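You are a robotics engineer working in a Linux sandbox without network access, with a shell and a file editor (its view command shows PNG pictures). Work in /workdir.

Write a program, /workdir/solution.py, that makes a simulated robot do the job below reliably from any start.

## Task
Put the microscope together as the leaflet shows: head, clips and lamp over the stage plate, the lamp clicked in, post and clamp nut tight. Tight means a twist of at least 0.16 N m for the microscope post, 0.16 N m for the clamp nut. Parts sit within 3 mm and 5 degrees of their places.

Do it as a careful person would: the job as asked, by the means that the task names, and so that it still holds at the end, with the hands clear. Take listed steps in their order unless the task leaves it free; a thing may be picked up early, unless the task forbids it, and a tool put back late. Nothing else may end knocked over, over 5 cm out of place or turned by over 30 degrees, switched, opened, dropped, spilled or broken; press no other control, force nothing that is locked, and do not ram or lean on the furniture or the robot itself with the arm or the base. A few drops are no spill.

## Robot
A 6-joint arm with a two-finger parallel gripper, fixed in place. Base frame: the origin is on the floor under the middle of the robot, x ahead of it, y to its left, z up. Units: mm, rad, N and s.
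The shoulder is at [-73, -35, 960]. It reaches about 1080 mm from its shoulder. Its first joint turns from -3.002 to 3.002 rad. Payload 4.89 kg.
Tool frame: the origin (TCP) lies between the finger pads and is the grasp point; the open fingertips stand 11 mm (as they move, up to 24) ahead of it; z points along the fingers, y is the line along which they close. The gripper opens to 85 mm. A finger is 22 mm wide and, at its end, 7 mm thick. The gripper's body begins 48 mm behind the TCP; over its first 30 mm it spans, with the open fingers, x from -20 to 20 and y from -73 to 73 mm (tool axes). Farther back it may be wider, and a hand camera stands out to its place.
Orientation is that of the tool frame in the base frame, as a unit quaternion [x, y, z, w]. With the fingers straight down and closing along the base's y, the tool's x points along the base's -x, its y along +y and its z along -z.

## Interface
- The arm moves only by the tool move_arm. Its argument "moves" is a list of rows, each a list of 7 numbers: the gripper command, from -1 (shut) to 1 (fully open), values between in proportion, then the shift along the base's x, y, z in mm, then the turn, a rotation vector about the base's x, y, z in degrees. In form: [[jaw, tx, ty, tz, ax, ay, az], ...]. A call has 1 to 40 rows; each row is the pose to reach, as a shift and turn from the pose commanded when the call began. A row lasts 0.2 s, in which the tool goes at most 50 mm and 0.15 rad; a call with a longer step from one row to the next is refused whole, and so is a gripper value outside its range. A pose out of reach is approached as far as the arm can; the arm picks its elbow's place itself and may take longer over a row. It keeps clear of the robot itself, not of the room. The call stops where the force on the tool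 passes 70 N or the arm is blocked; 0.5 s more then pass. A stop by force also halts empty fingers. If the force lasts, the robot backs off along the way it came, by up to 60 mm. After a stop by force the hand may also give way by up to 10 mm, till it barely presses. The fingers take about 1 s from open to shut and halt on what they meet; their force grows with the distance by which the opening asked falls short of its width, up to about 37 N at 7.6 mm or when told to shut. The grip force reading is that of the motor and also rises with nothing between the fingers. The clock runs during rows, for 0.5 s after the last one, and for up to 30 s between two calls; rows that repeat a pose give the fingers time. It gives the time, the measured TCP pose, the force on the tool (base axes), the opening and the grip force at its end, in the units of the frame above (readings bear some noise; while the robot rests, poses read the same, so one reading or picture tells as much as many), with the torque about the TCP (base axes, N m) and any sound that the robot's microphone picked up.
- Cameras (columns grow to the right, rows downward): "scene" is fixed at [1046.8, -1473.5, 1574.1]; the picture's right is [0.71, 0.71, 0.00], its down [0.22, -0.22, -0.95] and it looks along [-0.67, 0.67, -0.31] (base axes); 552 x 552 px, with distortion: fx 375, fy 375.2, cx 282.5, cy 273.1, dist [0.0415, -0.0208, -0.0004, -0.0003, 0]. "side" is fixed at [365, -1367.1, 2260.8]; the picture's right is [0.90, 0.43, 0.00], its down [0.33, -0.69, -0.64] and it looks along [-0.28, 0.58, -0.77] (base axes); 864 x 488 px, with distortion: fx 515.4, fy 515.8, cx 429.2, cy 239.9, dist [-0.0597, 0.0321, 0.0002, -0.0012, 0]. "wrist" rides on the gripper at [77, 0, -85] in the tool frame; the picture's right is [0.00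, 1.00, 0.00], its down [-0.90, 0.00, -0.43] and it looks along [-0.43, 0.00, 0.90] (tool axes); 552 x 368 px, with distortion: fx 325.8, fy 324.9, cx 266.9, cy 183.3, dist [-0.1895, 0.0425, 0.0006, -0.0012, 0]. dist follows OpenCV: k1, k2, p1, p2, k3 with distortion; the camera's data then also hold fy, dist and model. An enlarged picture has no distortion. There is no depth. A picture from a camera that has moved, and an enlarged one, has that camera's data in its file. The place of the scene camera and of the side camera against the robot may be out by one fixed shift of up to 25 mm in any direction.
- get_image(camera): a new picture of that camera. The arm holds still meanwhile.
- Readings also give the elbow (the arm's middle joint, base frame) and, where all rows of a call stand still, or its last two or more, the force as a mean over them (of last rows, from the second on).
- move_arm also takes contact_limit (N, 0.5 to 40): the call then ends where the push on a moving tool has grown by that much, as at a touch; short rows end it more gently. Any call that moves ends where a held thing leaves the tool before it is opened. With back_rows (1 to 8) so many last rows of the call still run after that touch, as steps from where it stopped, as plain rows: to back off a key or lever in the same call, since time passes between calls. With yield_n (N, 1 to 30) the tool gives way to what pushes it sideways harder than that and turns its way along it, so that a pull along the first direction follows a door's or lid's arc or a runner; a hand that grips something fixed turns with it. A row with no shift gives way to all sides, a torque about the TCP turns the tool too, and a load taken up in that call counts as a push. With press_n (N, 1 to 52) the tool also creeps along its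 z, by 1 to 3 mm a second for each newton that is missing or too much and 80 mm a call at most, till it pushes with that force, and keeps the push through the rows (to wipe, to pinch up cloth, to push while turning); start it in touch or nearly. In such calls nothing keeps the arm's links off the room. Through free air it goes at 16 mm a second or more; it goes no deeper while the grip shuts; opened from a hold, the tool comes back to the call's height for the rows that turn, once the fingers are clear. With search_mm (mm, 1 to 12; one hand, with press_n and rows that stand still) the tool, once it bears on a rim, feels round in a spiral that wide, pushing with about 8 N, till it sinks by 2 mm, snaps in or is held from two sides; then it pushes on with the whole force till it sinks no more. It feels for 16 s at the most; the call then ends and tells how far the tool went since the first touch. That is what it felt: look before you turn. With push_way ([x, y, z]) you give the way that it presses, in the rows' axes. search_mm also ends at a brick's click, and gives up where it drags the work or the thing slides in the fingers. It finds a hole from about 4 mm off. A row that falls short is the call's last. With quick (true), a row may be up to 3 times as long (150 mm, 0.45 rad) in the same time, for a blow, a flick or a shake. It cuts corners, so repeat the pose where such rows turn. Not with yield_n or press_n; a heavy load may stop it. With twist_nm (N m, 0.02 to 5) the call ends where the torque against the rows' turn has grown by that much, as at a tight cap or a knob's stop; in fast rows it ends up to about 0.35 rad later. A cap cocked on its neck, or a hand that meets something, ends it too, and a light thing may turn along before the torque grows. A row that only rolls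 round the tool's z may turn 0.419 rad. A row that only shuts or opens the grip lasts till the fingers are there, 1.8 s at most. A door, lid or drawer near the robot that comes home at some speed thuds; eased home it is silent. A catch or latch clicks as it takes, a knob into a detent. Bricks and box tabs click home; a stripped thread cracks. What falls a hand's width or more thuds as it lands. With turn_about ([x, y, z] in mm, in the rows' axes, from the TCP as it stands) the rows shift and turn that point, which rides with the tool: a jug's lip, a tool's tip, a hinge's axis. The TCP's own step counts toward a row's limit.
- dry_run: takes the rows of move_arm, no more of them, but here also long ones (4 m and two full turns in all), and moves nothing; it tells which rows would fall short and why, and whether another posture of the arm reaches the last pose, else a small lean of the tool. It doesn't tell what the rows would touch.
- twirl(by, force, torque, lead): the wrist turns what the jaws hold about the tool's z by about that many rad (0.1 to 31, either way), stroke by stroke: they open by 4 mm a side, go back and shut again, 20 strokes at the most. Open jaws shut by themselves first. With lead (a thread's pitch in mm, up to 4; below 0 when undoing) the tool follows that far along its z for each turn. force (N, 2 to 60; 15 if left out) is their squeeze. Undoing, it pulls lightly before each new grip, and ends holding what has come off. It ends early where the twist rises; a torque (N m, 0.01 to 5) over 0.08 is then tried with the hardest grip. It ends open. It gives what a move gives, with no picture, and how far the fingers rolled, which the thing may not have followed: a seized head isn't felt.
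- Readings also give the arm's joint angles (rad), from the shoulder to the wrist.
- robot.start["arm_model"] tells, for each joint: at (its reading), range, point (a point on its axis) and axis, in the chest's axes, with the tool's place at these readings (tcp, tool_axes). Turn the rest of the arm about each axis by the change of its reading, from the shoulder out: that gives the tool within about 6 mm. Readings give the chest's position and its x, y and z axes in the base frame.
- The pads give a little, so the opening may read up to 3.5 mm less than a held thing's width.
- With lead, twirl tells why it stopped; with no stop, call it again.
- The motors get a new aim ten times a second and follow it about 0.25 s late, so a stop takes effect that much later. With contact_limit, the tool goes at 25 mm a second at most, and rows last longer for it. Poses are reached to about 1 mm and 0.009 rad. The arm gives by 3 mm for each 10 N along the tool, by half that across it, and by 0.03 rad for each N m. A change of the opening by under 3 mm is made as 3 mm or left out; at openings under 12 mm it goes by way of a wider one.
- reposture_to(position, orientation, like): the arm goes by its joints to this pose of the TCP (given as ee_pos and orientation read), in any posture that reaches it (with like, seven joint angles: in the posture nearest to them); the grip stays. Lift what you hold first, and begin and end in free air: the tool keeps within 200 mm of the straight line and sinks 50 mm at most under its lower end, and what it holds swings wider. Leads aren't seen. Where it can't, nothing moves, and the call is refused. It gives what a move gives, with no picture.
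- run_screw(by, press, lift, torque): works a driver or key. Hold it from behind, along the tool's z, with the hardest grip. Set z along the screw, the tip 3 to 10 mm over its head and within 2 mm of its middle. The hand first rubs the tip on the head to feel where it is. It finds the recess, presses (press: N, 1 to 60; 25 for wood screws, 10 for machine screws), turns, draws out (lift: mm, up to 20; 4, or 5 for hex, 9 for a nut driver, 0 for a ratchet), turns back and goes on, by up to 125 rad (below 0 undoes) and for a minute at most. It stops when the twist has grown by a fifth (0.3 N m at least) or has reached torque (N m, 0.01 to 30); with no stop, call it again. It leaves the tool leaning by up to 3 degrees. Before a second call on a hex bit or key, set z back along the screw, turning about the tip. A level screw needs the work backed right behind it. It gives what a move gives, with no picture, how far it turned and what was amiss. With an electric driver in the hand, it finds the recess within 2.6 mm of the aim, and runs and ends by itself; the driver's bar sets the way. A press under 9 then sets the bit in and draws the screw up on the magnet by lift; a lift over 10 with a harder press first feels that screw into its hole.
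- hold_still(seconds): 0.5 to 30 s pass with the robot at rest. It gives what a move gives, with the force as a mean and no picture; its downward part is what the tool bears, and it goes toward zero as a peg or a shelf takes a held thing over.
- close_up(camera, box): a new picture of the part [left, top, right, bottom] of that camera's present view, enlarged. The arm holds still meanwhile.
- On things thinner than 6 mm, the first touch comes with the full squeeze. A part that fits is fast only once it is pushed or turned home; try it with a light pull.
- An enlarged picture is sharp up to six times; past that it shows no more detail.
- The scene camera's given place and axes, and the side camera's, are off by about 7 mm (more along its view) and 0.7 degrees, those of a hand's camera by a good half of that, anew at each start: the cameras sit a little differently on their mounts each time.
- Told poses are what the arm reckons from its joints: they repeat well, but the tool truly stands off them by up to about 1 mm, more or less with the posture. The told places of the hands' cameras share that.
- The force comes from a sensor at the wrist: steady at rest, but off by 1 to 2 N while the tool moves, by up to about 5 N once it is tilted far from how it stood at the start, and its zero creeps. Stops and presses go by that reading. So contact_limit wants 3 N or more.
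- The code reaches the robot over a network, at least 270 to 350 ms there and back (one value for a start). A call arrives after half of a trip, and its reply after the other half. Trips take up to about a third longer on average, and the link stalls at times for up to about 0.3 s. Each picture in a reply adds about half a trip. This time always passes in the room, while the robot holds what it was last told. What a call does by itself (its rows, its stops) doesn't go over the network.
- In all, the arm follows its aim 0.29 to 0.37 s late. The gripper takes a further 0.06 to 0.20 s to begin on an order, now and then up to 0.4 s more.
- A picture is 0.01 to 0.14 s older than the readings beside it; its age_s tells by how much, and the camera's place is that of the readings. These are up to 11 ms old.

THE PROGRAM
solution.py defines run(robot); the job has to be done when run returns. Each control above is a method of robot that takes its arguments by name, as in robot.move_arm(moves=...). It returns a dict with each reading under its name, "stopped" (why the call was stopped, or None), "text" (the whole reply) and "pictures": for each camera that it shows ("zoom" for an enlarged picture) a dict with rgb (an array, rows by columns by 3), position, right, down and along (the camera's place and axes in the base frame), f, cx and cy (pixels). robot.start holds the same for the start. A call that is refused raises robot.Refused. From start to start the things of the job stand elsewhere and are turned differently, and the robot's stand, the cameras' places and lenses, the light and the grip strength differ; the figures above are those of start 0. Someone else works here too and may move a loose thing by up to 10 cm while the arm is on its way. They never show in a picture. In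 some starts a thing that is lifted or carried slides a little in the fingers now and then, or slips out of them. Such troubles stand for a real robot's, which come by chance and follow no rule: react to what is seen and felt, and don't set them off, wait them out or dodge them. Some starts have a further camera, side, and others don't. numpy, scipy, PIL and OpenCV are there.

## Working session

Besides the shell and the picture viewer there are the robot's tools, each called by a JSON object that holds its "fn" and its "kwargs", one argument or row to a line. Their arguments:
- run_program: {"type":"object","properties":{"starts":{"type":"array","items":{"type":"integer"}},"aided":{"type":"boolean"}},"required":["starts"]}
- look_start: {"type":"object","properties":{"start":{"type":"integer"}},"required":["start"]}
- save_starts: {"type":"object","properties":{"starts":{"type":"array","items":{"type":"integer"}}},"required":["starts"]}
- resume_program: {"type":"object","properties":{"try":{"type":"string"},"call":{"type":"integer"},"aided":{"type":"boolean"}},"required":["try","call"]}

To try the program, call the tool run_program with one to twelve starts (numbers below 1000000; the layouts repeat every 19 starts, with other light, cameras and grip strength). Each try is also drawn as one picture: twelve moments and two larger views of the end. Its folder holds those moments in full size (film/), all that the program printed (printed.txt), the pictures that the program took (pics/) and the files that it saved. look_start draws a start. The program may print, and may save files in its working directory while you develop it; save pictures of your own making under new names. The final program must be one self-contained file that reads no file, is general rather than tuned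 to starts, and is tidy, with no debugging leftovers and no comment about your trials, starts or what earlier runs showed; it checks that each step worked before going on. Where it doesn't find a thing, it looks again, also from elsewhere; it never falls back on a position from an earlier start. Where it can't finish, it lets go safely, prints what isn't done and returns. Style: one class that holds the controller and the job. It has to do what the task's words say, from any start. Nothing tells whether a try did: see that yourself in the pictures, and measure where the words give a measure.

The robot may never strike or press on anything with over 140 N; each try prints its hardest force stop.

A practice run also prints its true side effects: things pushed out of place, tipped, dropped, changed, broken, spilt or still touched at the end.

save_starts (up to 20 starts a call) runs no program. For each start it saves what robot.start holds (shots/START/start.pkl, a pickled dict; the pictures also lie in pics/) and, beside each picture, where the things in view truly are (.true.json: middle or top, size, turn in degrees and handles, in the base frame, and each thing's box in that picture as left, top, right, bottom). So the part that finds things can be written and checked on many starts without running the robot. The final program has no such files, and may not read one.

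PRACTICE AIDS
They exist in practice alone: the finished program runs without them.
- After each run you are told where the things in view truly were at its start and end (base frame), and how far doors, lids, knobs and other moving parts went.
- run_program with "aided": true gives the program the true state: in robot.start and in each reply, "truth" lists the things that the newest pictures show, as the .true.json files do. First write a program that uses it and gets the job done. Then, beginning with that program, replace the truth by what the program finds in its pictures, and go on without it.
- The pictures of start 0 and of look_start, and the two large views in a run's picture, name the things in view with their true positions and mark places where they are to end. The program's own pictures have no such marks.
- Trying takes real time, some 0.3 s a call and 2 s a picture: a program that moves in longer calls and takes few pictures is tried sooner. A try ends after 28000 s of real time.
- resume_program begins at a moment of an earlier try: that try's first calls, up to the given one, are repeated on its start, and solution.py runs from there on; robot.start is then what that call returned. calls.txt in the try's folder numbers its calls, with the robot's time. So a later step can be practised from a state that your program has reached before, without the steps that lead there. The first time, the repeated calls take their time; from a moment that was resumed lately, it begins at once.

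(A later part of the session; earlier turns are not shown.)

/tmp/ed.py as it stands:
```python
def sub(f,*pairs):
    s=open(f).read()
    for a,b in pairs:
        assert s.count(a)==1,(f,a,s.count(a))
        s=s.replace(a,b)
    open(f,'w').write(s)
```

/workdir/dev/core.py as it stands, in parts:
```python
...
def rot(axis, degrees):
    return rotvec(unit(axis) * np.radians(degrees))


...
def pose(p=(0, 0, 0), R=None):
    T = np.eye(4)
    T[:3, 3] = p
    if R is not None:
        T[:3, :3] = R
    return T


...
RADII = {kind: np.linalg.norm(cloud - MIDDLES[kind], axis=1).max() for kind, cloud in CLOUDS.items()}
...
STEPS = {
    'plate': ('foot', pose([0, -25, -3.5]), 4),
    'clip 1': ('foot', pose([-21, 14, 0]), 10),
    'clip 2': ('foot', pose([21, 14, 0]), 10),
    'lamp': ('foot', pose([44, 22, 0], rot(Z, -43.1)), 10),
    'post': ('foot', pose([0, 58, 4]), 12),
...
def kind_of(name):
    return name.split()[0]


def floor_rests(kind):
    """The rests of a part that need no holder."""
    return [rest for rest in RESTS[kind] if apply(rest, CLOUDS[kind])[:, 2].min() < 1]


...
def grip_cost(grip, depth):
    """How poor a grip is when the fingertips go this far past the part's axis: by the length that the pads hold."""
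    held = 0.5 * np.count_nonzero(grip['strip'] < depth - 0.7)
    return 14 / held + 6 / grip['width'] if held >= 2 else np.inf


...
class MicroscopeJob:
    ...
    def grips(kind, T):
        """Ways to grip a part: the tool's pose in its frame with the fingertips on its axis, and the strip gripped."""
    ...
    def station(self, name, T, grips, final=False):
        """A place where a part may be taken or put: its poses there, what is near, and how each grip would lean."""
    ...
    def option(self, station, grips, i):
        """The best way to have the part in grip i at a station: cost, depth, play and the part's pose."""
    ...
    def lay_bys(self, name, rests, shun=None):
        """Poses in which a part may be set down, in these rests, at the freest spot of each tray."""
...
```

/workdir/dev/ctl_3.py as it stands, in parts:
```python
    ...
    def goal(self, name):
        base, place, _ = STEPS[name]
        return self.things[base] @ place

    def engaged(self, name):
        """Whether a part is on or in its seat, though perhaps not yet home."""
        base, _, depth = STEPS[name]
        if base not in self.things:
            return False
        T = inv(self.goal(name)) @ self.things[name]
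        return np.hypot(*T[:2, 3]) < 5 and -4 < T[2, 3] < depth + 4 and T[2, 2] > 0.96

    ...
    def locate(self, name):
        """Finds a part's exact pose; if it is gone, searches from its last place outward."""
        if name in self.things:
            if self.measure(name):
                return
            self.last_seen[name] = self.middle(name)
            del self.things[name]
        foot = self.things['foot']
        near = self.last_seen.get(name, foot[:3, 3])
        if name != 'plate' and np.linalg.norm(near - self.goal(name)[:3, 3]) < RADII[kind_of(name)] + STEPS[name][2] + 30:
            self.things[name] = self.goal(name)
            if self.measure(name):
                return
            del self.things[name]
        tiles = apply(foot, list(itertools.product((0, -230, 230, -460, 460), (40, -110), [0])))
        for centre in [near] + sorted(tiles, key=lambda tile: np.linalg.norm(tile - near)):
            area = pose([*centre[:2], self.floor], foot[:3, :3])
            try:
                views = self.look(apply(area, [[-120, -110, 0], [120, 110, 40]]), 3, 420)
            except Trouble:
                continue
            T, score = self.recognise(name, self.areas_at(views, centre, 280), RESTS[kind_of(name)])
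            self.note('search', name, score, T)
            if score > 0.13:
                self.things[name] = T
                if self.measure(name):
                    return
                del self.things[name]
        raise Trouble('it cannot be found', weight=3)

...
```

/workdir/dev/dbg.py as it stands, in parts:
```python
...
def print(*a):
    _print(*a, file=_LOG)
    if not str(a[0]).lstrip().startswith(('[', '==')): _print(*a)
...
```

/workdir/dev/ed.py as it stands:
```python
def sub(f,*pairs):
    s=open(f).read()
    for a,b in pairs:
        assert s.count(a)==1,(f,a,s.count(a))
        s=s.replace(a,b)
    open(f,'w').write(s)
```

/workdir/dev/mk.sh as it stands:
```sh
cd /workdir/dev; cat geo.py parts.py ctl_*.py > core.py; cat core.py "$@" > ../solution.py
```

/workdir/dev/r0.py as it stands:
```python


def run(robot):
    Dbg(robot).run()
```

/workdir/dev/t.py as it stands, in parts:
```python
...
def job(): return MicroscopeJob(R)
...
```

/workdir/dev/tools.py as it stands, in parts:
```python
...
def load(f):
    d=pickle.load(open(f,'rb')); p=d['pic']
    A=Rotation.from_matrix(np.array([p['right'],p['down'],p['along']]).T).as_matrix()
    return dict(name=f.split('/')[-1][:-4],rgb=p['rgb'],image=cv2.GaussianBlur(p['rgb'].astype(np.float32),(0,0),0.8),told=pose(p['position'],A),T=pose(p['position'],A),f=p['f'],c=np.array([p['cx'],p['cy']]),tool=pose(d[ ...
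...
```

```bash
cd /workdir/dev; python - <<'EOF'
from ed import sub
sub('ctl_3.py',("""        if name != 'plate' and np.linalg.norm(near - self.goal(name)[:3, 3]) < RADII[kind_of(name)] + STEPS[name][2] + 30:
""","""        base, _, depth = STEPS[name]
        if name != 'plate' and base in self.done + ['foot'] and (
                np.linalg.norm(near - self.goal(name)[:3, 3]) < RADII[kind_of(name)] + depth + 30):
"""))
EOF
sh mk.sh dbg.py r0.py; cat > a29.py <<'EOF'
from t import *
import sys
j=job()
S={}
for f in sorted(glob.glob(f'/workdir/runs/021_start39/s*.pkl')):
    d=pickle.load(open(f,'rb')); n=next(n for n in STEPS if n not in d['done']); S.setdefault(n,d)
def opts(n,T,grips,final=False):
    st=j.station(n,T,grips,final); out={}
    for i,g in enumerate(grips):
        if st['lean'][i].min()<np.inf:
            o=j.option(st,grips,i)
            if o[0]<np.inf: out[i]=(g['lean'],(g['G'][:3,1]).round(1).tolist(),round(o[0],1),round(o[1],1),round(grip_cost(g,o[1]),1))
    return out
for n,ri,r2,yaw in (('clip 2',2,0,0),('nut',2,0,160)):
    d=S[n]; k=kind_of(n)
    j.things=dict(d['things']); j.done=list(d['done']); j.floor=d['floor']
    T=j.things[n]=j.things['foot']@pose([0,-150,-22],rot(Z,yaw))@floor_rests(k)[ri]
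    g=j.grips(k,T)
    print(n,'start',opts(n,T,g))
    print('goal',opts(n,j.goal(n),g,True))
    P=j.lay_bys(n,[floor_rests(k)[r2]])
    print('layby',len(P),opts(n,P[0],g))
EOF
python a29.py
```

```text
clip 2 start {}
goal {71: (np.float64(-52.5), [-1.0, 0.0, 0.0], np.float64(11.4), np.float64(3.2), np.float64(4.5)), 75: (np.float64(-45.0), [-1.0, 0.0, 0.0], np.float64(9.1), np.float64(5.0), np.float64(3.3)), 79: (np.float64(-37.5), [-1.0, 0.0, 0.0], np.float64(5.3), np.float64(4.5), np.float64(4.0)), 83: (np.float64(-30.0), [-1.0, 0.0, 0.0], np.float64(3.7), np.float64(5.5), np.float64(3.6)), 87: (np.float64(-22.5), [-1.0, 0.0, 0.0], np.float64(4.6), np.float64(7.2), np.float64(2.8)), 91: (np.float64(-15.0), [-1.0, 0.0, 0.0], np.float64(3.7), np.float64(8.8), np.float64(2.4)), 92: (np.float64(-7.5), [-1.0, 0.0, 0.0], np.float64(0.2), np.float64(-6.7), np.float64(6.1)), 93: (np.float64(-7.5), [-1.0, 0.0, 0.0], np.float64(0.2), np.float64(-3.2), np.float64(6.1)), 94: (np.float64(-7.5), [-1.0, 0.0, 0.0], np.float64(0.2), np.float64(0.4), np.float64(6.1)), 95: (np.float64(-7.5), [-1.0, 0.0, 0.0], np.float64(3.2), np.float64(9.7), np.float64(2.1)), 96: (np.float64(0.0), [-1.0, 0.0, 0.0], np.float64(0.1), np.float64(-5.0), np.float64(3.6)), 97: (np.float64(7.5), [-1.0, 0.0, 0.0], np.float64(0.2), np.float64(-3.3), np.float64(2.8)), 98: (np.float64(7.5), [-1.0, 0.0, 0.0], np.float64(0.2), np.float64(0.2), np.float64(2.8)), 99: (np.float64(7.5), [-1.0, 0.0, 0.0], np.float64(0.2), np.float64(3.8), np.float64(2.8)), 100: (np.float64(7.5), [-1.0, 0.0, 0.0], np.float64(0.2), np.float64(7.4), np.float64(2.8)), 101: (np.float64(15.0), [-1.0, 0.0, 0.0], np.float64(0.7), np.float64(-3.3), np.float64(2.8)), 102: (np.float64(15.0), [-1.0, 0.0, 0.0], np.float64(0.7), np.float64(0.2),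 np.float64(2.8)), 103: (np.float64(15.0), [-1.0, 0.0, 0.0], np.float64(0.7), np.float64(3.7), np.float64(2.8)), 104: (np.float64(15.0), [-1.0, 0.0, 0.0], np.float64(0.7), np.float64(7.6), np.float64(2.7)), 105: (np.float64(22.5), [-1.0, 0.0, 0.0], np.float64(1.6), np.float64(-5.2), np.float64(4.5)), 106: (np.float64(22.5), [-1.0, 0.0, 0.0], np.float64(1.6), np.float64(-1.7), np.float64(4.5)), 107: (np.float64(22.5), [-1.0, 0.0, 0.0], np.float64(1.6), np.float64(2.3), np.float64(3.6)), 108: (np.float64(22.5), [-1.0, 0.0, 0.0], np.float64(1.6), np.float64(5.8), np.float64(3.6)), 109: (np.float64(30.0), [-1.0, 0.0, 0.0], np.float64(5.8), np.float64(-5.9), np.float64(6.1)), 110: (np.float64(30.0), [-1.0, 0.0, 0.0], np.float64(5.8), np.float64(-1.5), np.float64(4.0)), 111: (np.float64(30.0), [-1.0, 0.0, 0.0], np.float64(3.8), np.float64(1.2), np.float64(4.5)), 112: (np.float64(30.0), [-1.0, 0.0, 0.0], np.float64(2.8), np.float64(4.3), np.float64(4.5)), 115: (np.float64(37.5), [-1.0, 0.0, 0.0], np.float64(7.5), np.float64(1.3), np.float64(4.5)), 116: (np.float64(37.5), [-1.0, 0.0, 0.0], np.float64(5.4), np.float64(4.1), np.float64(4.5)), 273: (np.float64(-22.5), [1.0, -0.0, 0.0], np.float64(2.8), np.float64(-5.2), np.float64(4.5)), 274: (np.float64(-22.5), [1.0, -0.0, 0.0], np.float64(2.8), np.float64(-1.7), np.float64(4.5)), 275: (np.float64(-22.5), [1.0, -0.0, 0.0], np.float64(2.8), np.float64(2.3), np.float64(3.6)), 276: (np.float64(-22.5), [1.0, -0.0, 0.0], np.float64(2.8), np.float64(5.8), np.float64(3.6)), 277: (np.float64(-15.0), [1.0, -0.0, 0.0], np.float64(1.8), np.float64(-3.3), np.float64(2.8)), 278: (np.float64(-15.0), [1.0, -0.0, 0.0], np.float64(1.8), np.float64(0.2), np.float64(2.8)), 279: (np.float64(-15.0), [1.0, -0.0, 0.0], np.float64(1.8), np.float64(3.7),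 np.float64(2.8)), 280: (np.float64(-15.0), [1.0, -0.0, 0.0], np.float64(1.8), np.float64(7.6), np.float64(2.7)), 281: (np.float64(-7.5), [1.0, -0.0, 0.0], np.float64(1.2), np.float64(-3.3), np.float64(2.8)), 282: (np.float64(-7.5), [1.0, -0.0, 0.0], np.float64(1.2), np.float64(0.2), np.float64(2.8)), 283: (np.float64(-7.5), [1.0, -0.0, 0.0], np.float64(1.2), np.float64(3.8), np.float64(2.8)), 284: (np.float64(-7.5), [1.0, -0.0, 0.0], np.float64(1.2), np.float64(7.4), np.float64(2.8)), 285: (np.float64(0.0), [1.0, -0.0, 0.0], np.float64(1.0), np.float64(-5.0), np.float64(3.6)), 286: (np.float64(7.5), [1.0, -0.0, 0.0], np.float64(1.2), np.float64(-6.7), np.float64(6.1)), 287: (np.float64(7.5), [1.0, -0.0, 0.0], np.float64(1.2), np.float64(-3.2), np.float64(6.1)), 288: (np.float64(7.5), [1.0, -0.0, 0.0], np.float64(1.2), np.float64(0.4), np.float64(6.1)), 289: (np.float64(7.5), [1.0, -0.0, 0.0], np.float64(4.2), np.float64(9.7), np.float64(2.1)), 293: (np.float64(15.0), [1.0, -0.0, 0.0], np.float64(4.7), np.float64(8.8), np.float64(2.4)), 297: (np.float64(22.5), [1.0, -0.0, 0.0], np.float64(5.5), np.float64(7.2), np.float64(2.8)), 301: (np.float64(30.0), [1.0, -0.0, 0.0], np.float64(4.7), np.float64(5.5), np.float64(3.6)), 305: (np.float64(37.5), [1.0, -0.0, 0.0], np.float64(6.2), np.float64(4.5), np.float64(4.0)), 309: (np.float64(45.0), [1.0, -0.0, 0.0], np.float64(10.1), np.float64(5.0), np.float64(3.3)), 313: (np.float64(52.5), [1.0, -0.0, 0.0], np.float64(12.3), np.float64(3.2), np.float64(4.5)), 468: (np.float64(-15.0), [0.0, 1.0, 0.0], np.float64(4.1), np.float64(0.8), np.float64(7.5)), 469: (np.float64(-15.0), [0.0, 1.0, 0.0], np.float64(4.1), np.float64(3.1), np.float64(7.5)), 470: (np.float64(-7.5), [0.0, 1.0, 0.0], np.float64(0.6), np.float64(-3.3), np.float64(6.1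)), 471: (np.float64(-7.5), [0.0, 1.0, 0.0], np.float64(0.6), np.float64(-0.8), np.float64(6.1)), 472: (np.float64(-7.5), [0.0, 1.0, 0.0], np.float64(0.6), np.float64(1.6), np.float64(6.1)), 473: (np.float64(-7.5), [0.0, 1.0, 0.0], np.float64(0.6), np.float64(4.0), np.float64(6.1)), 474: (np.float64(0.0), [0.0, 1.0, 0.0], np.float64(0.4), np.float64(-1.3), np.float64(3.6)), 475: (np.float64(7.5), [0.0, 1.0, 0.0], np.float64(0.6), np.float64(-0.7), np.float64(3.3)), 476: (np.float64(7.5), [0.0, 1.0, 0.0], np.float64(0.5), np.float64(1.7), np.float64(3.3)), 477: (np.float64(7.5), [0.0, 1.0, 0.0], np.float64(0.5), np.float64(4.1), np.float64(3.3)), 478: (np.float64(7.5), [0.0, 1.0, 0.0], np.float64(0.5), np.float64(6.5), np.float64(3.3)), 479: (np.float64(15.0), [0.0, 1.0, 0.0], np.float64(1.0), np.float64(-1.0), np.float64(3.3)), 480: (np.float64(15.0), [0.0, 1.0, 0.0], np.float64(1.0), np.float64(1.4), np.float64(3.3)), 481: (np.float64(15.0), [0.0, 1.0, 0.0], np.float64(1.0), np.float64(3.7), np.float64(3.3)), 482: (np.float64(15.0), [0.0, 1.0, 0.0], np.float64(1.0), np.float64(6.0), np.float64(3.3)), 483: (np.float64(22.5), [0.0, 1.0, 0.0], np.float64(1.9), np.float64(-1.5), np.float64(4.0)), 484: (np.float64(22.5), [0.0, 1.0, 0.0], np.float64(1.9), np.float64(0.8), np.float64(4.0)), 485: (np.float64(22.5), [0.0, 1.0, 0.0], np.float64(1.9), np.float64(3.0), np.float64(4.0)), 486: (np.float64(22.5), [0.0, 1.0, 0.0], np.float64(1.9), np.float64(5.2), np.float64(4.0)), 487: (np.float64(30.0), [0.0, 1.0, 0.0], np.float64(6.0), np.float64(-1.8), np.float64(4.5)), 488: (np.float64(30.0), [0.0, 1.0, 0.0], np.float64(4.0), np.float64(0.3), np.float64(4.5)), 489: (np.float64(30.0), [0.0, 1.0, 0.0], np.float64(3.0), np.float64(2.2), np.float64(4.5)), 490: (np.float64(30.0), [0.0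, 1.0, 0.0], np.float64(3.0), np.float64(4.3), np.float64(4.5)), 493: (np.float64(37.5), [0.0, 1.0, 0.0], np.float64(5.5), np.float64(1.6), np.float64(5.2)), 494: (np.float64(37.5), [0.0, 1.0, 0.0], np.float64(5.5), np.float64(3.5), np.float64(5.2)), 645: (np.float64(-37.5), [-0.0, -1.0, 0.0], np.float64(5.5), np.float64(1.6), np.float64(5.2)), 646: (np.float64(-37.5), [-0.0, -1.0, 0.0], np.float64(5.5), np.float64(3.5), np.float64(5.2)), 647: (np.float64(-30.0), [-0.0, -1.0, 0.0], np.float64(6.0), np.float64(-1.8), np.float64(4.5)), 648: (np.float64(-30.0), [-0.0, -1.0, 0.0], np.float64(4.0), np.float64(0.3), np.float64(4.5)), 649: (np.float64(-30.0), [-0.0, -1.0, 0.0], np.float64(3.0), np.float64(2.2), np.float64(4.5)), 650: (np.float64(-30.0), [-0.0, -1.0, 0.0], np.float64(3.0), np.float64(4.3), np.float64(4.5)), 651: (np.float64(-22.5), [-0.0, -1.0, 0.0], np.float64(1.8), np.float64(-1.5), np.float64(4.0)), 652: (np.float64(-22.5), [-0.0, -1.0, 0.0], np.float64(1.8), np.float64(0.8), np.float64(4.0)), 653: (np.float64(-22.5), [-0.0, -1.0, 0.0], np.float64(1.8), np.float64(3.0), np.float64(4.0)), 654: (np.float64(-22.5), [-0.0, -1.0, 0.0], np.float64(1.8), np.float64(5.2), np.float64(4.0)), 655: (np.float64(-15.0), [-0.0, -1.0, 0.0], np.float64(0.9), np.float64(-1.0), np.float64(3.3)), 656: (np.float64(-15.0), [-0.0, -1.0, 0.0], np.float64(0.9), np.float64(1.4), np.float64(3.3)), 657: (np.float64(-15.0), [-0.0, -1.0, 0.0], np.float64(0.9), np.float64(3.7), np.float64(3.3)), 658: (np.float64(-15.0), [-0.0, -1.0, 0.0], np.float64(0.9), np.float64(6.0), np.float64(3.3)), 659: (np.float64(-7.5), [-0.0, -1.0, 0.0], np.float64(0.4), np.float64(-0.7), np.float64(3.3)), 660: (np.float64(-7.5), [-0.0, -1.0, 0.0], np.float64(0.4), np.float64(1.7), np.float64(3.3)), 661: (np.float64(-7.5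), [-0.0, -1.0, 0.0], np.float64(0.4), np.float64(4.1), np.float64(3.3)), 662: (np.float64(-7.5), [-0.0, -1.0, 0.0], np.float64(0.4), np.float64(6.5), np.float64(3.3)), 663: (np.float64(0.0), [-0.0, -1.0, 0.0], np.float64(0.2), np.float64(-1.3), np.float64(3.6)), 664: (np.float64(7.5), [-0.0, -1.0, 0.0], np.float64(0.4), np.float64(-3.3), np.float64(6.1)), 665: (np.float64(7.5), [-0.0, -1.0, 0.0], np.float64(0.4), np.float64(-0.8), np.float64(6.1)), 666: (np.float64(7.5), [-0.0, -1.0, 0.0], np.float64(0.4), np.float64(1.6), np.float64(6.1)), 667: (np.float64(7.5), [-0.0, -1.0, 0.0], np.float64(0.4), np.float64(4.0), np.float64(6.1)), 670: (np.float64(15.0), [-0.0, -1.0, 0.0], np.float64(3.9), np.float64(0.8), np.float64(7.5)), 671: (np.float64(15.0), [-0.0, -1.0, 0.0], np.float64(3.9), np.float64(3.1), np.float64(7.5))}
layby 22 {80: (np.float64(-30.0), [-1.0, 0.0, 0.0], np.float64(2.1), np.float64(3.8), np.float64(1.7)), 81: (np.float64(-30.0), [-1.0, 0.0, 0.0], np.float64(2.1), np.float64(8.7), np.float64(1.7)), 82: (np.float64(-30.0), [-1.0, 0.0, 0.0], np.float64(2.1), np.float64(11.8), np.float64(1.7)), 83: (np.float64(-30.0), [-1.0, 0.0, 0.0], np.float64(2.1), np.float64(14.9), np.float64(1.7)), 84: (np.float64(-22.5), [-1.0, 0.0, 0.0], np.float64(1.8), np.float64(4.7), np.float64(1.7)), 85: (np.float64(-22.5), [-1.0, 0.0, 0.0], np.float64(1.8), np.float64(8.1), np.float64(1.7)), 86: (np.float64(-22.5), [-1.0, 0.0, 0.0], np.float64(1.8), np.float64(11.4), np.float64(1.7)), 87: (np.float64(-22.5), [-1.0, 0.0, 0.0], np.float64(1.8), np.float64(14.7), np.float64(1.7)), 88: (np.float64(-15.0), [-1.0, 0.0, 0.0], np.float64(1.5), np.float64(3.8), np.float64(1.7)), 89: (np.float64(-15.0), [-1.0, 0.0, 0.0], np.float64(1.5), np.float64(7.3), np.float64(1.7)), 90: (np.float64(-15.0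), [-1.0, 0.0, 0.0], np.float64(1.5), np.float64(10.8), np.float64(1.7)), 91: (np.float64(-15.0), [-1.0, 0.0, 0.0], np.float64(0.5), np.float64(8.4), np.float64(2.5)), 92: (np.float64(-7.5), [-1.0, 0.0, 0.0], np.float64(0.3), np.float64(-1.5), np.float64(2.4)), 93: (np.float64(-7.5), [-1.0, 0.0, 0.0], np.float64(0.3), np.float64(2.0), np.float64(2.4)), 94: (np.float64(-7.5), [-1.0, 0.0, 0.0], np.float64(0.3), np.float64(5.6), np.float64(2.4)), 95: (np.float64(-7.5), [-1.0, 0.0, 0.0], np.float64(0.3), np.float64(9.2), np.float64(2.4)), 96: (np.float64(0.0), [-1.0, 0.0, 0.0], np.float64(0.2), np.float64(0.4), np.float64(2.0)), 97: (np.float64(7.5), [-1.0, 0.0, 0.0], np.float64(0.1), np.float64(2.3), np.float64(1.7)), 98: (np.float64(7.5), [-1.0, 0.0, 0.0], np.float64(0.1), np.float64(5.9), np.float64(1.7)), 99: (np.float64(7.5), [-1.0, 0.0, 0.0], np.float64(0.1), np.float64(9.5), np.float64(1.7)), 100: (np.float64(7.5), [-1.0, 0.0, 0.0], np.float64(0.1), np.float64(13.0), np.float64(1.7)), 101: (np.float64(15.0), [-1.0, 0.0, 0.0], np.float64(0.1), np.float64(3.8), np.float64(1.7)), 102: (np.float64(15.0), [-1.0, 0.0, 0.0], np.float64(0.1), np.float64(7.3), np.float64(1.7)), 103: (np.float64(15.0), [-1.0, 0.0, 0.0], np.float64(0.1), np.float64(10.8), np.float64(1.7)), 104: (np.float64(15.0), [-1.0, 0.0, 0.0], np.float64(0.1), np.float64(14.2), np.float64(1.7)), 105: (np.float64(22.5), [-1.0, 0.0, 0.0], np.float64(0.1), np.float64(4.7), np.float64(1.7)), 106: (np.float64(22.5), [-1.0, 0.0, 0.0], np.float64(0.1), np.float64(8.1), np.float64(1.7)), 107: (np.float64(22.5), [-1.0, 0.0, 0.0], np.float64(0.1), np.float64(11.4), np.float64(1.7)), 108: (np.float64(22.5), [-1.0, 0.0, 0.0], np.float64(0.1), np.float64(14.7), np.float64(1.7)), 109: (np.float64(30.0), [-1.0, 0.0, 0.0],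 np.float64(0.2), np.float64(5.6), np.float64(1.7)), 110: (np.float64(30.0), [-1.0, 0.0, 0.0], np.float64(0.2), np.float64(8.7), np.float64(1.7)), 111: (np.float64(30.0), [-1.0, 0.0, 0.0], np.float64(0.2), np.float64(11.8), np.float64(1.7)), 112: (np.float64(30.0), [-1.0, 0.0, 0.0], np.float64(0.2), np.float64(14.9), np.float64(1.7)), 113: (np.float64(37.5), [-1.0, 0.0, 0.0], np.float64(1.3), np.float64(6.3), np.float64(1.7)), 114: (np.float64(37.5), [-1.0, 0.0, 0.0], np.float64(0.3), np.float64(9.2), np.float64(1.7)), 115: (np.float64(37.5), [-1.0, 0.0, 0.0], np.float64(0.3), np.float64(12.0), np.float64(1.7)), 116: (np.float64(37.5), [-1.0, 0.0, 0.0], np.float64(0.3), np.float64(14.9), np.float64(1.7)), 277: (np.float64(-15.0), [1.0, -0.0, 0.0], np.float64(1.3), np.float64(3.8), np.float64(1.7)), 278: (np.float64(-15.0), [1.0, -0.0, 0.0], np.float64(1.3), np.float64(7.3), np.float64(1.7)), 279: (np.float64(-15.0), [1.0, -0.0, 0.0], np.float64(1.3), np.float64(10.8), np.float64(1.7)), 280: (np.float64(-15.0), [1.0, -0.0, 0.0], np.float64(1.3), np.float64(14.2), np.float64(1.7)), 281: (np.float64(-7.5), [1.0, -0.0, 0.0], np.float64(1.3), np.float64(2.3), np.float64(1.7)), 282: (np.float64(-7.5), [1.0, -0.0, 0.0], np.float64(1.3), np.float64(5.9), np.float64(1.7)), 283: (np.float64(-7.5), [1.0, -0.0, 0.0], np.float64(1.3), np.float64(9.5), np.float64(1.7)), 284: (np.float64(-7.5), [1.0, -0.0, 0.0], np.float64(1.3), np.float64(13.0), np.float64(1.7)), 285: (np.float64(0.0), [1.0, -0.0, 0.0], np.float64(1.3), np.float64(0.4), np.float64(2.0)), 286: (np.float64(7.5), [1.0, -0.0, 0.0], np.float64(1.4), np.float64(-1.5), np.float64(2.4)), 287: (np.float64(7.5), [1.0, -0.0, 0.0], np.float64(1.4), np.float64(2.0), np.float64(2.4)), 288: (np.float64(7.5), [1.0, -0.0, 0.0], np.float64(1.4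), np.float64(5.6), np.float64(2.4)), 289: (np.float64(7.5), [1.0, -0.0, 0.0], np.float64(1.4), np.float64(9.2), np.float64(2.4)), 290: (np.float64(15.0), [1.0, -0.0, 0.0], np.float64(2.7), np.float64(3.8), np.float64(1.7)), 291: (np.float64(15.0), [1.0, -0.0, 0.0], np.float64(2.7), np.float64(7.3), np.float64(1.7)), 292: (np.float64(15.0), [1.0, -0.0, 0.0], np.float64(2.7), np.float64(10.8), np.float64(1.7)), 293: (np.float64(15.0), [1.0, -0.0, 0.0], np.float64(1.7), np.float64(8.4), np.float64(2.5)), 294: (np.float64(22.5), [1.0, -0.0, 0.0], np.float64(3.0), np.float64(4.7), np.float64(1.7)), 295: (np.float64(22.5), [1.0, -0.0, 0.0], np.float64(3.0), np.float64(8.1), np.float64(1.7)), 296: (np.float64(22.5), [1.0, -0.0, 0.0], np.float64(3.0), np.float64(11.4), np.float64(1.7)), 297: (np.float64(22.5), [1.0, -0.0, 0.0], np.float64(3.0), np.float64(14.7), np.float64(1.7)), 454: (np.float64(-37.5), [0.0, 1.0, 0.0], np.float64(1.9), np.float64(-2.9), np.float64(7.5)), 455: (np.float64(-37.5), [0.0, 1.0, 0.0], np.float64(1.9), np.float64(-1.0), np.float64(7.5)), 456: (np.float64(-37.5), [0.0, 1.0, 0.0], np.float64(1.9), np.float64(0.9), np.float64(7.5)), 457: (np.float64(-37.5), [0.0, 1.0, 0.0], np.float64(1.9), np.float64(2.8), np.float64(7.5)), 458: (np.float64(-30.0), [0.0, 1.0, 0.0], np.float64(1.7), np.float64(-2.2), np.float64(5.2)), 459: (np.float64(-30.0), [0.0, 1.0, 0.0], np.float64(1.7), np.float64(-0.1), np.float64(5.2)), 460: (np.float64(-30.0), [0.0, 1.0, 0.0], np.float64(1.7), np.float64(2.0), np.float64(5.2)), 461: (np.float64(-30.0), [0.0, 1.0, 0.0], np.float64(1.7), np.float64(4.1), np.float64(5.2)), 462: (np.float64(-22.5), [0.0, 1.0, 0.0], np.float64(1.5), np.float64(-1.5), np.float64(4.0)), 463: (np.float64(-22.5), [0.0, 1.0, 0.0], np.float64(1.5), np.float64(0.7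), np.float64(4.0)), 464: (np.float64(-22.5), [0.0, 1.0, 0.0], np.float64(1.5), np.float64(2.9), np.float64(4.0)), 465: (np.float64(-22.5), [0.0, 1.0, 0.0], np.float64(1.5), np.float64(5.1), np.float64(4.0)), 466: (np.float64(-15.0), [0.0, 1.0, 0.0], np.float64(1.3), np.float64(-0.9), np.float64(3.3)), 467: (np.float64(-15.0), [0.0, 1.0, 0.0], np.float64(1.3), np.float64(1.4), np.float64(3.3)), 468: (np.float64(-15.0), [0.0, 1.0, 0.0], np.float64(1.3), np.float64(3.7), np.float64(3.3)), 469: (np.float64(-15.0), [0.0, 1.0, 0.0], np.float64(1.3), np.float64(6.1), np.float64(3.3)), 470: (np.float64(-7.5), [0.0, 1.0, 0.0], np.float64(1.2), np.float64(-0.3), np.float64(3.0)), 471: (np.float64(-7.5), [0.0, 1.0, 0.0], np.float64(1.2), np.float64(2.1), np.float64(3.0)), 472: (np.float64(-7.5), [0.0, 1.0, 0.0], np.float64(1.2), np.float64(4.5), np.float64(3.0)), 473: (np.float64(-7.5), [0.0, 1.0, 0.0], np.float64(1.2), np.float64(6.8), np.float64(3.0)), 474: (np.float64(0.0), [0.0, 1.0, 0.0], np.float64(1.2), np.float64(0.2), np.float64(2.8)), 475: (np.float64(7.5), [0.0, 1.0, 0.0], np.float64(1.2), np.float64(0.5), np.float64(2.7)), 476: (np.float64(7.5), [0.0, 1.0, 0.0], np.float64(1.2), np.float64(2.9), np.float64(2.7)), 477: (np.float64(7.5), [0.0, 1.0, 0.0], np.float64(1.2), np.float64(5.3), np.float64(2.7)), 478: (np.float64(7.5), [0.0, 1.0, 0.0], np.float64(1.2), np.float64(7.6), np.float64(2.7)), 479: (np.float64(15.0), [0.0, 1.0, 0.0], np.float64(1.3), np.float64(-0.1), np.float64(3.0)), 480: (np.float64(15.0), [0.0, 1.0, 0.0], np.float64(1.3), np.float64(2.2), np.float64(3.0)), 481: (np.float64(15.0), [0.0, 1.0, 0.0], np.float64(1.3), np.float64(4.5), np.float64(3.0)), 482: (np.float64(15.0), [0.0, 1.0, 0.0], np.float64(1.3), np.float64(6.8), np.float64(3.0)), 483: (np.float64(22.5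), [0.0, 1.0, 0.0], np.float64(1.4), np.float64(-0.8), np.float64(3.3)), 484: (np.float64(22.5), [0.0, 1.0, 0.0], np.float64(1.4), np.float64(1.4), np.float64(3.3)), 485: (np.float64(22.5), [0.0, 1.0, 0.0], np.float64(1.4), np.float64(3.7), np.float64(3.3)), 486: (np.float64(22.5), [0.0, 1.0, 0.0], np.float64(1.4), np.float64(5.9), np.float64(3.3)), 487: (np.float64(30.0), [0.0, 1.0, 0.0], np.float64(1.5), np.float64(-1.5), np.float64(4.0)), 488: (np.float64(30.0), [0.0, 1.0, 0.0], np.float64(1.5), np.float64(0.6), np.float64(4.0)), 489: (np.float64(30.0), [0.0, 1.0, 0.0], np.float64(1.5), np.float64(2.7), np.float64(4.0)), 490: (np.float64(30.0), [0.0, 1.0, 0.0], np.float64(1.5), np.float64(4.8), np.float64(4.0)), 491: (np.float64(37.5), [0.0, 1.0, 0.0], np.float64(1.8), np.float64(-2.2), np.float64(5.2)), 492: (np.float64(37.5), [0.0, 1.0, 0.0], np.float64(1.8), np.float64(-0.3), np.float64(5.2)), 493: (np.float64(37.5), [0.0, 1.0, 0.0], np.float64(1.8), np.float64(1.6), np.float64(5.2)), 494: (np.float64(37.5), [0.0, 1.0, 0.0], np.float64(1.8), np.float64(3.5), np.float64(5.2)), 643: (np.float64(-37.5), [-0.0, -1.0, 0.0], np.float64(2.1), np.float64(-2.2), np.float64(5.2)), 644: (np.float64(-37.5), [-0.0, -1.0, 0.0], np.float64(2.1), np.float64(-0.3), np.float64(5.2)), 645: (np.float64(-37.5), [-0.0, -1.0, 0.0], np.float64(2.1), np.float64(1.6), np.float64(5.2)), 646: (np.float64(-37.5), [-0.0, -1.0, 0.0], np.float64(2.1), np.float64(3.5), np.float64(5.2)), 647: (np.float64(-30.0), [-0.0, -1.0, 0.0], np.float64(1.9), np.float64(-1.5), np.float64(4.0)), 648: (np.float64(-30.0), [-0.0, -1.0, 0.0], np.float64(1.9), np.float64(0.6), np.float64(4.0)), 649: (np.float64(-30.0), [-0.0, -1.0, 0.0], np.float64(1.9), np.float64(2.7), np.float64(4.0)), 650: (np.float64(-30.0), [-0.0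, -1.0, 0.0], np.float64(1.9), np.float64(4.8), np.float64(4.0)), 651: (np.float64(-22.5), [-0.0, -1.0, 0.0], np.float64(1.6), np.float64(-0.8), np.float64(3.3)), 652: (np.float64(-22.5), [-0.0, -1.0, 0.0], np.float64(1.6), np.float64(1.4), np.float64(3.3)), 653: (np.float64(-22.5), [-0.0, -1.0, 0.0], np.float64(1.6), np.float64(3.7), np.float64(3.3)), 654: (np.float64(-22.5), [-0.0, -1.0, 0.0], np.float64(1.6), np.float64(5.9), np.float64(3.3)), 655: (np.float64(-15.0), [-0.0, -1.0, 0.0], np.float64(1.5), np.float64(-0.1), np.float64(3.0)), 656: (np.float64(-15.0), [-0.0, -1.0, 0.0], np.float64(1.5), np.float64(2.2), np.float64(3.0)), 657: (np.float64(-15.0), [-0.0, -1.0, 0.0], np.float64(1.5), np.float64(4.5), np.float64(3.0)), 658: (np.float64(-15.0), [-0.0, -1.0, 0.0], np.float64(1.5), np.float64(6.8), np.float64(3.0)), 659: (np.float64(-7.5), [-0.0, -1.0, 0.0], np.float64(1.4), np.float64(0.5), np.float64(2.7)), 660: (np.float64(-7.5), [-0.0, -1.0, 0.0], np.float64(1.4), np.float64(2.9), np.float64(2.7)), 661: (np.float64(-7.5), [-0.0, -1.0, 0.0], np.float64(1.4), np.float64(5.3), np.float64(2.7)), 662: (np.float64(-7.5), [-0.0, -1.0, 0.0], np.float64(1.4), np.float64(7.6), np.float64(2.7)), 663: (np.float64(0.0), [-0.0, -1.0, 0.0], np.float64(1.3), np.float64(0.2), np.float64(2.8)), 664: (np.float64(7.5), [-0.0, -1.0, 0.0], np.float64(1.3), np.float64(-0.3), np.float64(3.0)), 665: (np.float64(7.5), [-0.0, -1.0, 0.0], np.float64(1.3), np.float64(2.1), np.float64(3.0)), 666: (np.float64(7.5), [-0.0, -1.0, 0.0], np.float64(1.3), np.float64(4.5), np.float64(3.0)), 667: (np.float64(7.5), [-0.0, -1.0, 0.0], np.float64(1.3), np.float64(6.8), np.float64(3.0)), 668: (np.float64(15.0), [-0.0, -1.0, 0.0], np.float64(1.4), np.float64(-0.9), np.float64(3.3)), 669: (np.float64(15.0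), [-0.0, -1.0, 0.0], np.float64(1.4), np.float64(1.4), np.float64(3.3)), 670: (np.float64(15.0), [-0.0, -1.0, 0.0], np.float64(1.4), np.float64(3.7), np.float64(3.3)), 671: (np.float64(15.0), [-0.0, -1.0, 0.0], np.float64(1.4), np.float64(6.1), np.float64(3.3)), 672: (np.float64(22.5), [-0.0, -1.0, 0.0], np.float64(1.5), np.float64(-1.5), np.float64(4.0)), 673: (np.float64(22.5), [-0.0, -1.0, 0.0], np.float64(1.5), np.float64(0.7), np.float64(4.0)), 674: (np.float64(22.5), [-0.0, -1.0, 0.0], np.float64(1.5), np.float64(2.9), np.float64(4.0)), 675: (np.float64(22.5), [-0.0, -1.0, 0.0], np.float64(1.5), np.float64(5.1), np.float64(4.0)), 676: (np.float64(30.0), [-0.0, -1.0, 0.0], np.float64(1.7), np.float64(-2.2), np.float64(5.2)), 677: (np.float64(30.0), [-0.0, -1.0, 0.0], np.float64(1.7), np.float64(-0.1), np.float64(5.2)), 678: (np.float64(30.0), [-0.0, -1.0, 0.0], np.float64(1.7), np.float64(2.0), np.float64(5.2)), 679: (np.float64(30.0), [-0.0, -1.0, 0.0], np.float64(1.7), np.float64(4.1), np.float64(5.2)), 680: (np.float64(37.5), [-0.0, -1.0, 0.0], np.float64(1.9), np.float64(-2.9), np.float64(7.5)), 681: (np.float64(37.5), [-0.0, -1.0, 0.0], np.float64(1.9), np.float64(-1.0), np.float64(7.5)), 682: (np.float64(37.5), [-0.0, -1.0, 0.0], np.float64(1.9), np.float64(0.9), np.float64(7.5)), 683: (np.float64(37.5), [-0.0, -1.0, 0.0], np.float64(1.9), np.float64(2.8), np.float64(7.5))}
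< truncated 5319 characters >2), np.float64(1.3)), 146: (np.float64(97.5), [0.0, 1.0, 0.0], np.float64(2.2), np.float64(2.5), np.float64(1.2)), 147: (np.float64(97.5), [0.0, 1.0, 0.0], np.float64(2.2), np.float64(2.5), np.float64(1.2)), 148: (np.float64(97.5), [0.0, 1.0, 0.0], np.float64(2.2), np.float64(2.5), np.float64(1.8)), 149: (np.float64(105.0), [0.0, 1.0, 0.0], np.float64(0.7), np.float64(10.3), np.float64(1.3)), 150: (np.float64(105.0), [0.0, 1.0, 0.0], np.float64(0.7), np.float64(9.6), np.float64(1.2)), 151: (np.float64(105.0), [0.0, 1.0, 0.0], np.float64(0.7), np.float64(8.5), np.float64(1.2)), 152: (np.float64(105.0), [0.0, 1.0, 0.0], np.float64(0.7), np.float64(7.4), np.float64(1.7)), 153: (np.float64(112.5), [0.0, 1.0, 0.0], np.float64(0.8), np.float64(10.2), np.float64(1.3)), 154: (np.float64(112.5), [0.0, 1.0, 0.0], np.float64(0.8), np.float64(10.1), np.float64(1.2)), 155: (np.float64(112.5), [0.0, 1.0, 0.0], np.float64(0.8), np.float64(8.5), np.float64(1.2)), 156: (np.float64(112.5), [0.0, 1.0, 0.0], np.float64(0.8), np.float64(6.9), np.float64(1.6)), 157: (np.float64(120.0), [0.0, 1.0, 0.0], np.float64(1.0), np.float64(9.4), np.float64(1.2)), 158: (np.float64(120.0), [0.0, 1.0, 0.0], np.float64(1.0), np.float64(9.4), np.float64(1.2)), 159: (np.float64(120.0), [0.0, 1.0, 0.0], np.float64(1.0), np.float64(8.4), np.float64(1.2)), 160: (np.float64(120.0), [0.0, 1.0, 0.0], np.float64(1.0), np.float64(6.3), np.float64(1.5)), 161: (np.float64(127.5), [0.0, 1.0, 0.0], np.float64(1.2), np.float64(8.7), np.float64(1.2)), 162: (np.float64(127.5), [0.0, 1.0, 0.0], np.float64(1.2), np.float64(8.7), np.float64(1.2)), 163: (np.float64(127.5), [0.0, 1.0, 0.0], np.float64(1.3), np.float64(8.2), np.float64(1.2)), 164: (np.float64(127.5), [0.0, 1.0, 0.0], np.float64(1.3),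 np.float64(5.6), np.float64(1.4)), 165: (np.float64(135.0), [0.0, 1.0, 0.0], np.float64(1.6), np.float64(8.2), np.float64(1.3)), 166: (np.float64(135.0), [0.0, 1.0, 0.0], np.float64(1.6), np.float64(8.3), np.float64(1.2)), 167: (np.float64(135.0), [0.0, 1.0, 0.0], np.float64(1.6), np.float64(7.8), np.float64(1.2)), 168: (np.float64(135.0), [0.0, 1.0, 0.0], np.float64(1.6), np.float64(4.8), np.float64(1.3)), 169: (np.float64(142.5), [0.0, 1.0, 0.0], np.float64(2.0), np.float64(8.0), np.float64(1.4)), 170: (np.float64(142.5), [0.0, 1.0, 0.0], np.float64(2.0), np.float64(8.0), np.float64(1.2)), 171: (np.float64(142.5), [0.0, 1.0, 0.0], np.float64(2.0), np.float64(7.3), np.float64(1.2)), 172: (np.float64(142.5), [0.0, 1.0, 0.0], np.float64(2.0), np.float64(3.9), np.float64(1.2))}
goal {96: (np.float64(0.0), [0.0, 1.0, 0.0], np.float64(0.0), np.float64(2.1), np.float64(1.3))}
layby 2 {74: (np.float64(-45.0), [0.0, 1.0, 0.0], np.float64(1.1), np.float64(2.4), np.float64(2.7)), 75: (np.float64(-45.0), [0.0, 1.0, 0.0], np.float64(1.1), np.float64(8.4), np.float64(1.6)), 76: (np.float64(-37.5), [0.0, 1.0, 0.0], np.float64(0.8), np.float64(-7.1), np.float64(7.2)), 77: (np.float64(-37.5), [0.0, 1.0, 0.0], np.float64(0.8), np.float64(-1.8), np.float64(3.3)), 78: (np.float64(-37.5), [0.0, 1.0, 0.0], np.float64(0.8), np.float64(3.5), np.float64(2.2)), 79: (np.float64(-37.5), [0.0, 1.0, 0.0], np.float64(0.8), np.float64(8.8), np.float64(1.7)), 80: (np.float64(-30.0), [0.0, 1.0, 0.0], np.float64(0.6), np.float64(-5.1), np.float64(3.0)), 81: (np.float64(-30.0), [0.0, 1.0, 0.0], np.float64(0.6), np.float64(-0.2), np.float64(2.4)), 82: (np.float64(-30.0), [0.0, 1.0, 0.0], np.float64(0.6), np.float64(4.6), np.float64(2.0)), 83: (np.float64(-30.0), [0.0, 1.0, 0.0], np.float64(0.6), np.float64(9.5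), np.float64(1.8)), 84: (np.float64(-22.5), [0.0, 1.0, 0.0], np.float64(0.4), np.float64(-3.4), np.float64(2.2)), 85: (np.float64(-22.5), [0.0, 1.0, 0.0], np.float64(0.4), np.float64(1.2), np.float64(2.0)), 86: (np.float64(-22.5), [0.0, 1.0, 0.0], np.float64(0.4), np.float64(5.7), np.float64(1.8)), 87: (np.float64(-22.5), [0.0, 1.0, 0.0], np.float64(0.4), np.float64(10.3), np.float64(1.7)), 88: (np.float64(-15.0), [0.0, 1.0, 0.0], np.float64(0.3), np.float64(-1.8), np.float64(1.8)), 89: (np.float64(-15.0), [0.0, 1.0, 0.0], np.float64(0.3), np.float64(2.5), np.float64(1.7)), 90: (np.float64(-15.0), [0.0, 1.0, 0.0], np.float64(0.2), np.float64(6.9), np.float64(1.7)), 91: (np.float64(-15.0), [0.0, 1.0, 0.0], np.float64(0.2), np.float64(11.2), np.float64(1.6)), 92: (np.float64(-7.5), [0.0, 1.0, 0.0], np.float64(0.2), np.float64(-0.3), np.float64(1.5)), 93: (np.float64(-7.5), [0.0, 1.0, 0.0], np.float64(0.2), np.float64(3.9), np.float64(1.5)), 94: (np.float64(-7.5), [0.0, 1.0, 0.0], np.float64(0.2), np.float64(8.1), np.float64(1.5)), 95: (np.float64(-7.5), [0.0, 1.0, 0.0], np.float64(0.2), np.float64(12.4), np.float64(1.5)), 96: (np.float64(0.0), [0.0, 1.0, 0.0], np.float64(0.1), np.float64(1.1), np.float64(1.4)), 97: (np.float64(7.5), [0.0, 1.0, 0.0], np.float64(0.1), np.float64(-0.3), np.float64(1.5)), 98: (np.float64(7.5), [0.0, 1.0, 0.0], np.float64(0.1), np.float64(3.9), np.float64(1.5)), 99: (np.float64(7.5), [0.0, 1.0, 0.0], np.float64(0.1), np.float64(8.1), np.float64(1.5)), 100: (np.float64(7.5), [0.0, 1.0, 0.0], np.float64(0.1), np.float64(12.4), np.float64(1.5)), 101: (np.float64(15.0), [0.0, 1.0, 0.0], np.float64(0.3), np.float64(-1.8), np.float64(1.8)), 102: (np.float64(15.0), [0.0, 1.0, 0.0], np.float64(0.3), np.float64(2.5), np.float64(1.7)), 103: (np.float64(15.0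), [0.0, 1.0, 0.0], np.float64(0.3), np.float64(6.9), np.float64(1.7)), 104: (np.float64(15.0), [0.0, 1.0, 0.0], np.float64(0.3), np.float64(11.2), np.float64(1.6)), 105: (np.float64(22.5), [0.0, 1.0, 0.0], np.float64(0.5), np.float64(-3.4), np.float64(2.2)), 106: (np.float64(22.5), [0.0, 1.0, 0.0], np.float64(0.5), np.float64(1.2), np.float64(2.0)), 107: (np.float64(22.5), [0.0, 1.0, 0.0], np.float64(0.5), np.float64(5.7), np.float64(1.8)), 108: (np.float64(22.5), [0.0, 1.0, 0.0], np.float64(0.5), np.float64(10.3), np.float64(1.7)), 109: (np.float64(30.0), [0.0, 1.0, 0.0], np.float64(0.7), np.float64(-5.1), np.float64(3.0)), 110: (np.float64(30.0), [0.0, 1.0, 0.0], np.float64(0.7), np.float64(-0.2), np.float64(2.4)), 111: (np.float64(30.0), [0.0, 1.0, 0.0], np.float64(0.7), np.float64(4.6), np.float64(2.0)), 112: (np.float64(30.0), [0.0, 1.0, 0.0], np.float64(0.7), np.float64(9.5), np.float64(1.8)), 113: (np.float64(37.5), [0.0, 1.0, 0.0], np.float64(0.9), np.float64(-7.1), np.float64(7.2)), 114: (np.float64(37.5), [0.0, 1.0, 0.0], np.float64(0.9), np.float64(-1.8), np.float64(3.3)), 115: (np.float64(37.5), [0.0, 1.0, 0.0], np.float64(0.9), np.float64(3.5), np.float64(2.2)), 116: (np.float64(37.5), [0.0, 1.0, 0.0], np.float64(0.9), np.float64(8.8), np.float64(1.7)), 119: (np.float64(45.0), [0.0, 1.0, 0.0], np.float64(1.2), np.float64(2.4), np.float64(2.7)), 120: (np.float64(45.0), [0.0, 1.0, 0.0], np.float64(1.2), np.float64(8.4), np.float64(1.6)), 123: (np.float64(52.5), [0.0, 1.0, 0.0], np.float64(1.6), np.float64(1.3), np.float64(3.7)), 124: (np.float64(52.5), [0.0, 1.0, 0.0], np.float64(1.6), np.float64(8.2), np.float64(1.4)), 128: (np.float64(60.0), [0.0, 1.0, 0.0], np.float64(2.3), np.float64(4.7), np.float64(2.2))}
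```

```bash
cd /workdir/dev; ls; wc -l geo.py parts.py ctl_*.py dbg.py; cat mk.sh; cat r0.py
```

```text
a1.py
a10.py
a11.py
a12.py
a13.py
a14.py
a15.py
a16.py
a17.py
a18.py
a19.py
a2.py
a20.py
a21.py
a22.py
a23.py
a24.py
a25.py
a26.py
a27.py
a28.py
a29.py
a3.py
a4.py
a5.py
a6.py
a7.py
a8.py
a9.py
bak
bak5
base.py
cal2.pkl
core.py
ctl_1.py
ctl_2.py
ctl_3.py
ctl_4.py
ctl_5.py
dbg.py
e1.py
e2.py
e3.py
ed.py
f1.py
f2.py
f3.py
f4.py
f5.py
geo.py
lg.sh
mk.sh
mont.py
o1.txt
o2.txt
parts.py
pr.sh
r0.py
r1.py
r2.py
r3.py
r4.py
r5.py
r6.py
sm.sh
t.py
things0.pkl
things1.pkl
things11.pkl
things15.pkl
things16.pkl
things3.pkl
things5.pkl
things6.pkl
things7.pkl
things9.pkl
tools.py
vw.py
  307 geo.py
  178 parts.py
  170 ctl_1.py
   96 ctl_2.py
  230 ctl_3.py
  286 ctl_4.py
  303 ctl_5.py
   58 dbg.py
 1628 total
cd /workdir/dev; cat geo.py parts.py ctl_*.py > core.py; cat core.py "$@" > ../solution.py


def run(robot):
    Dbg(robot).run()
```

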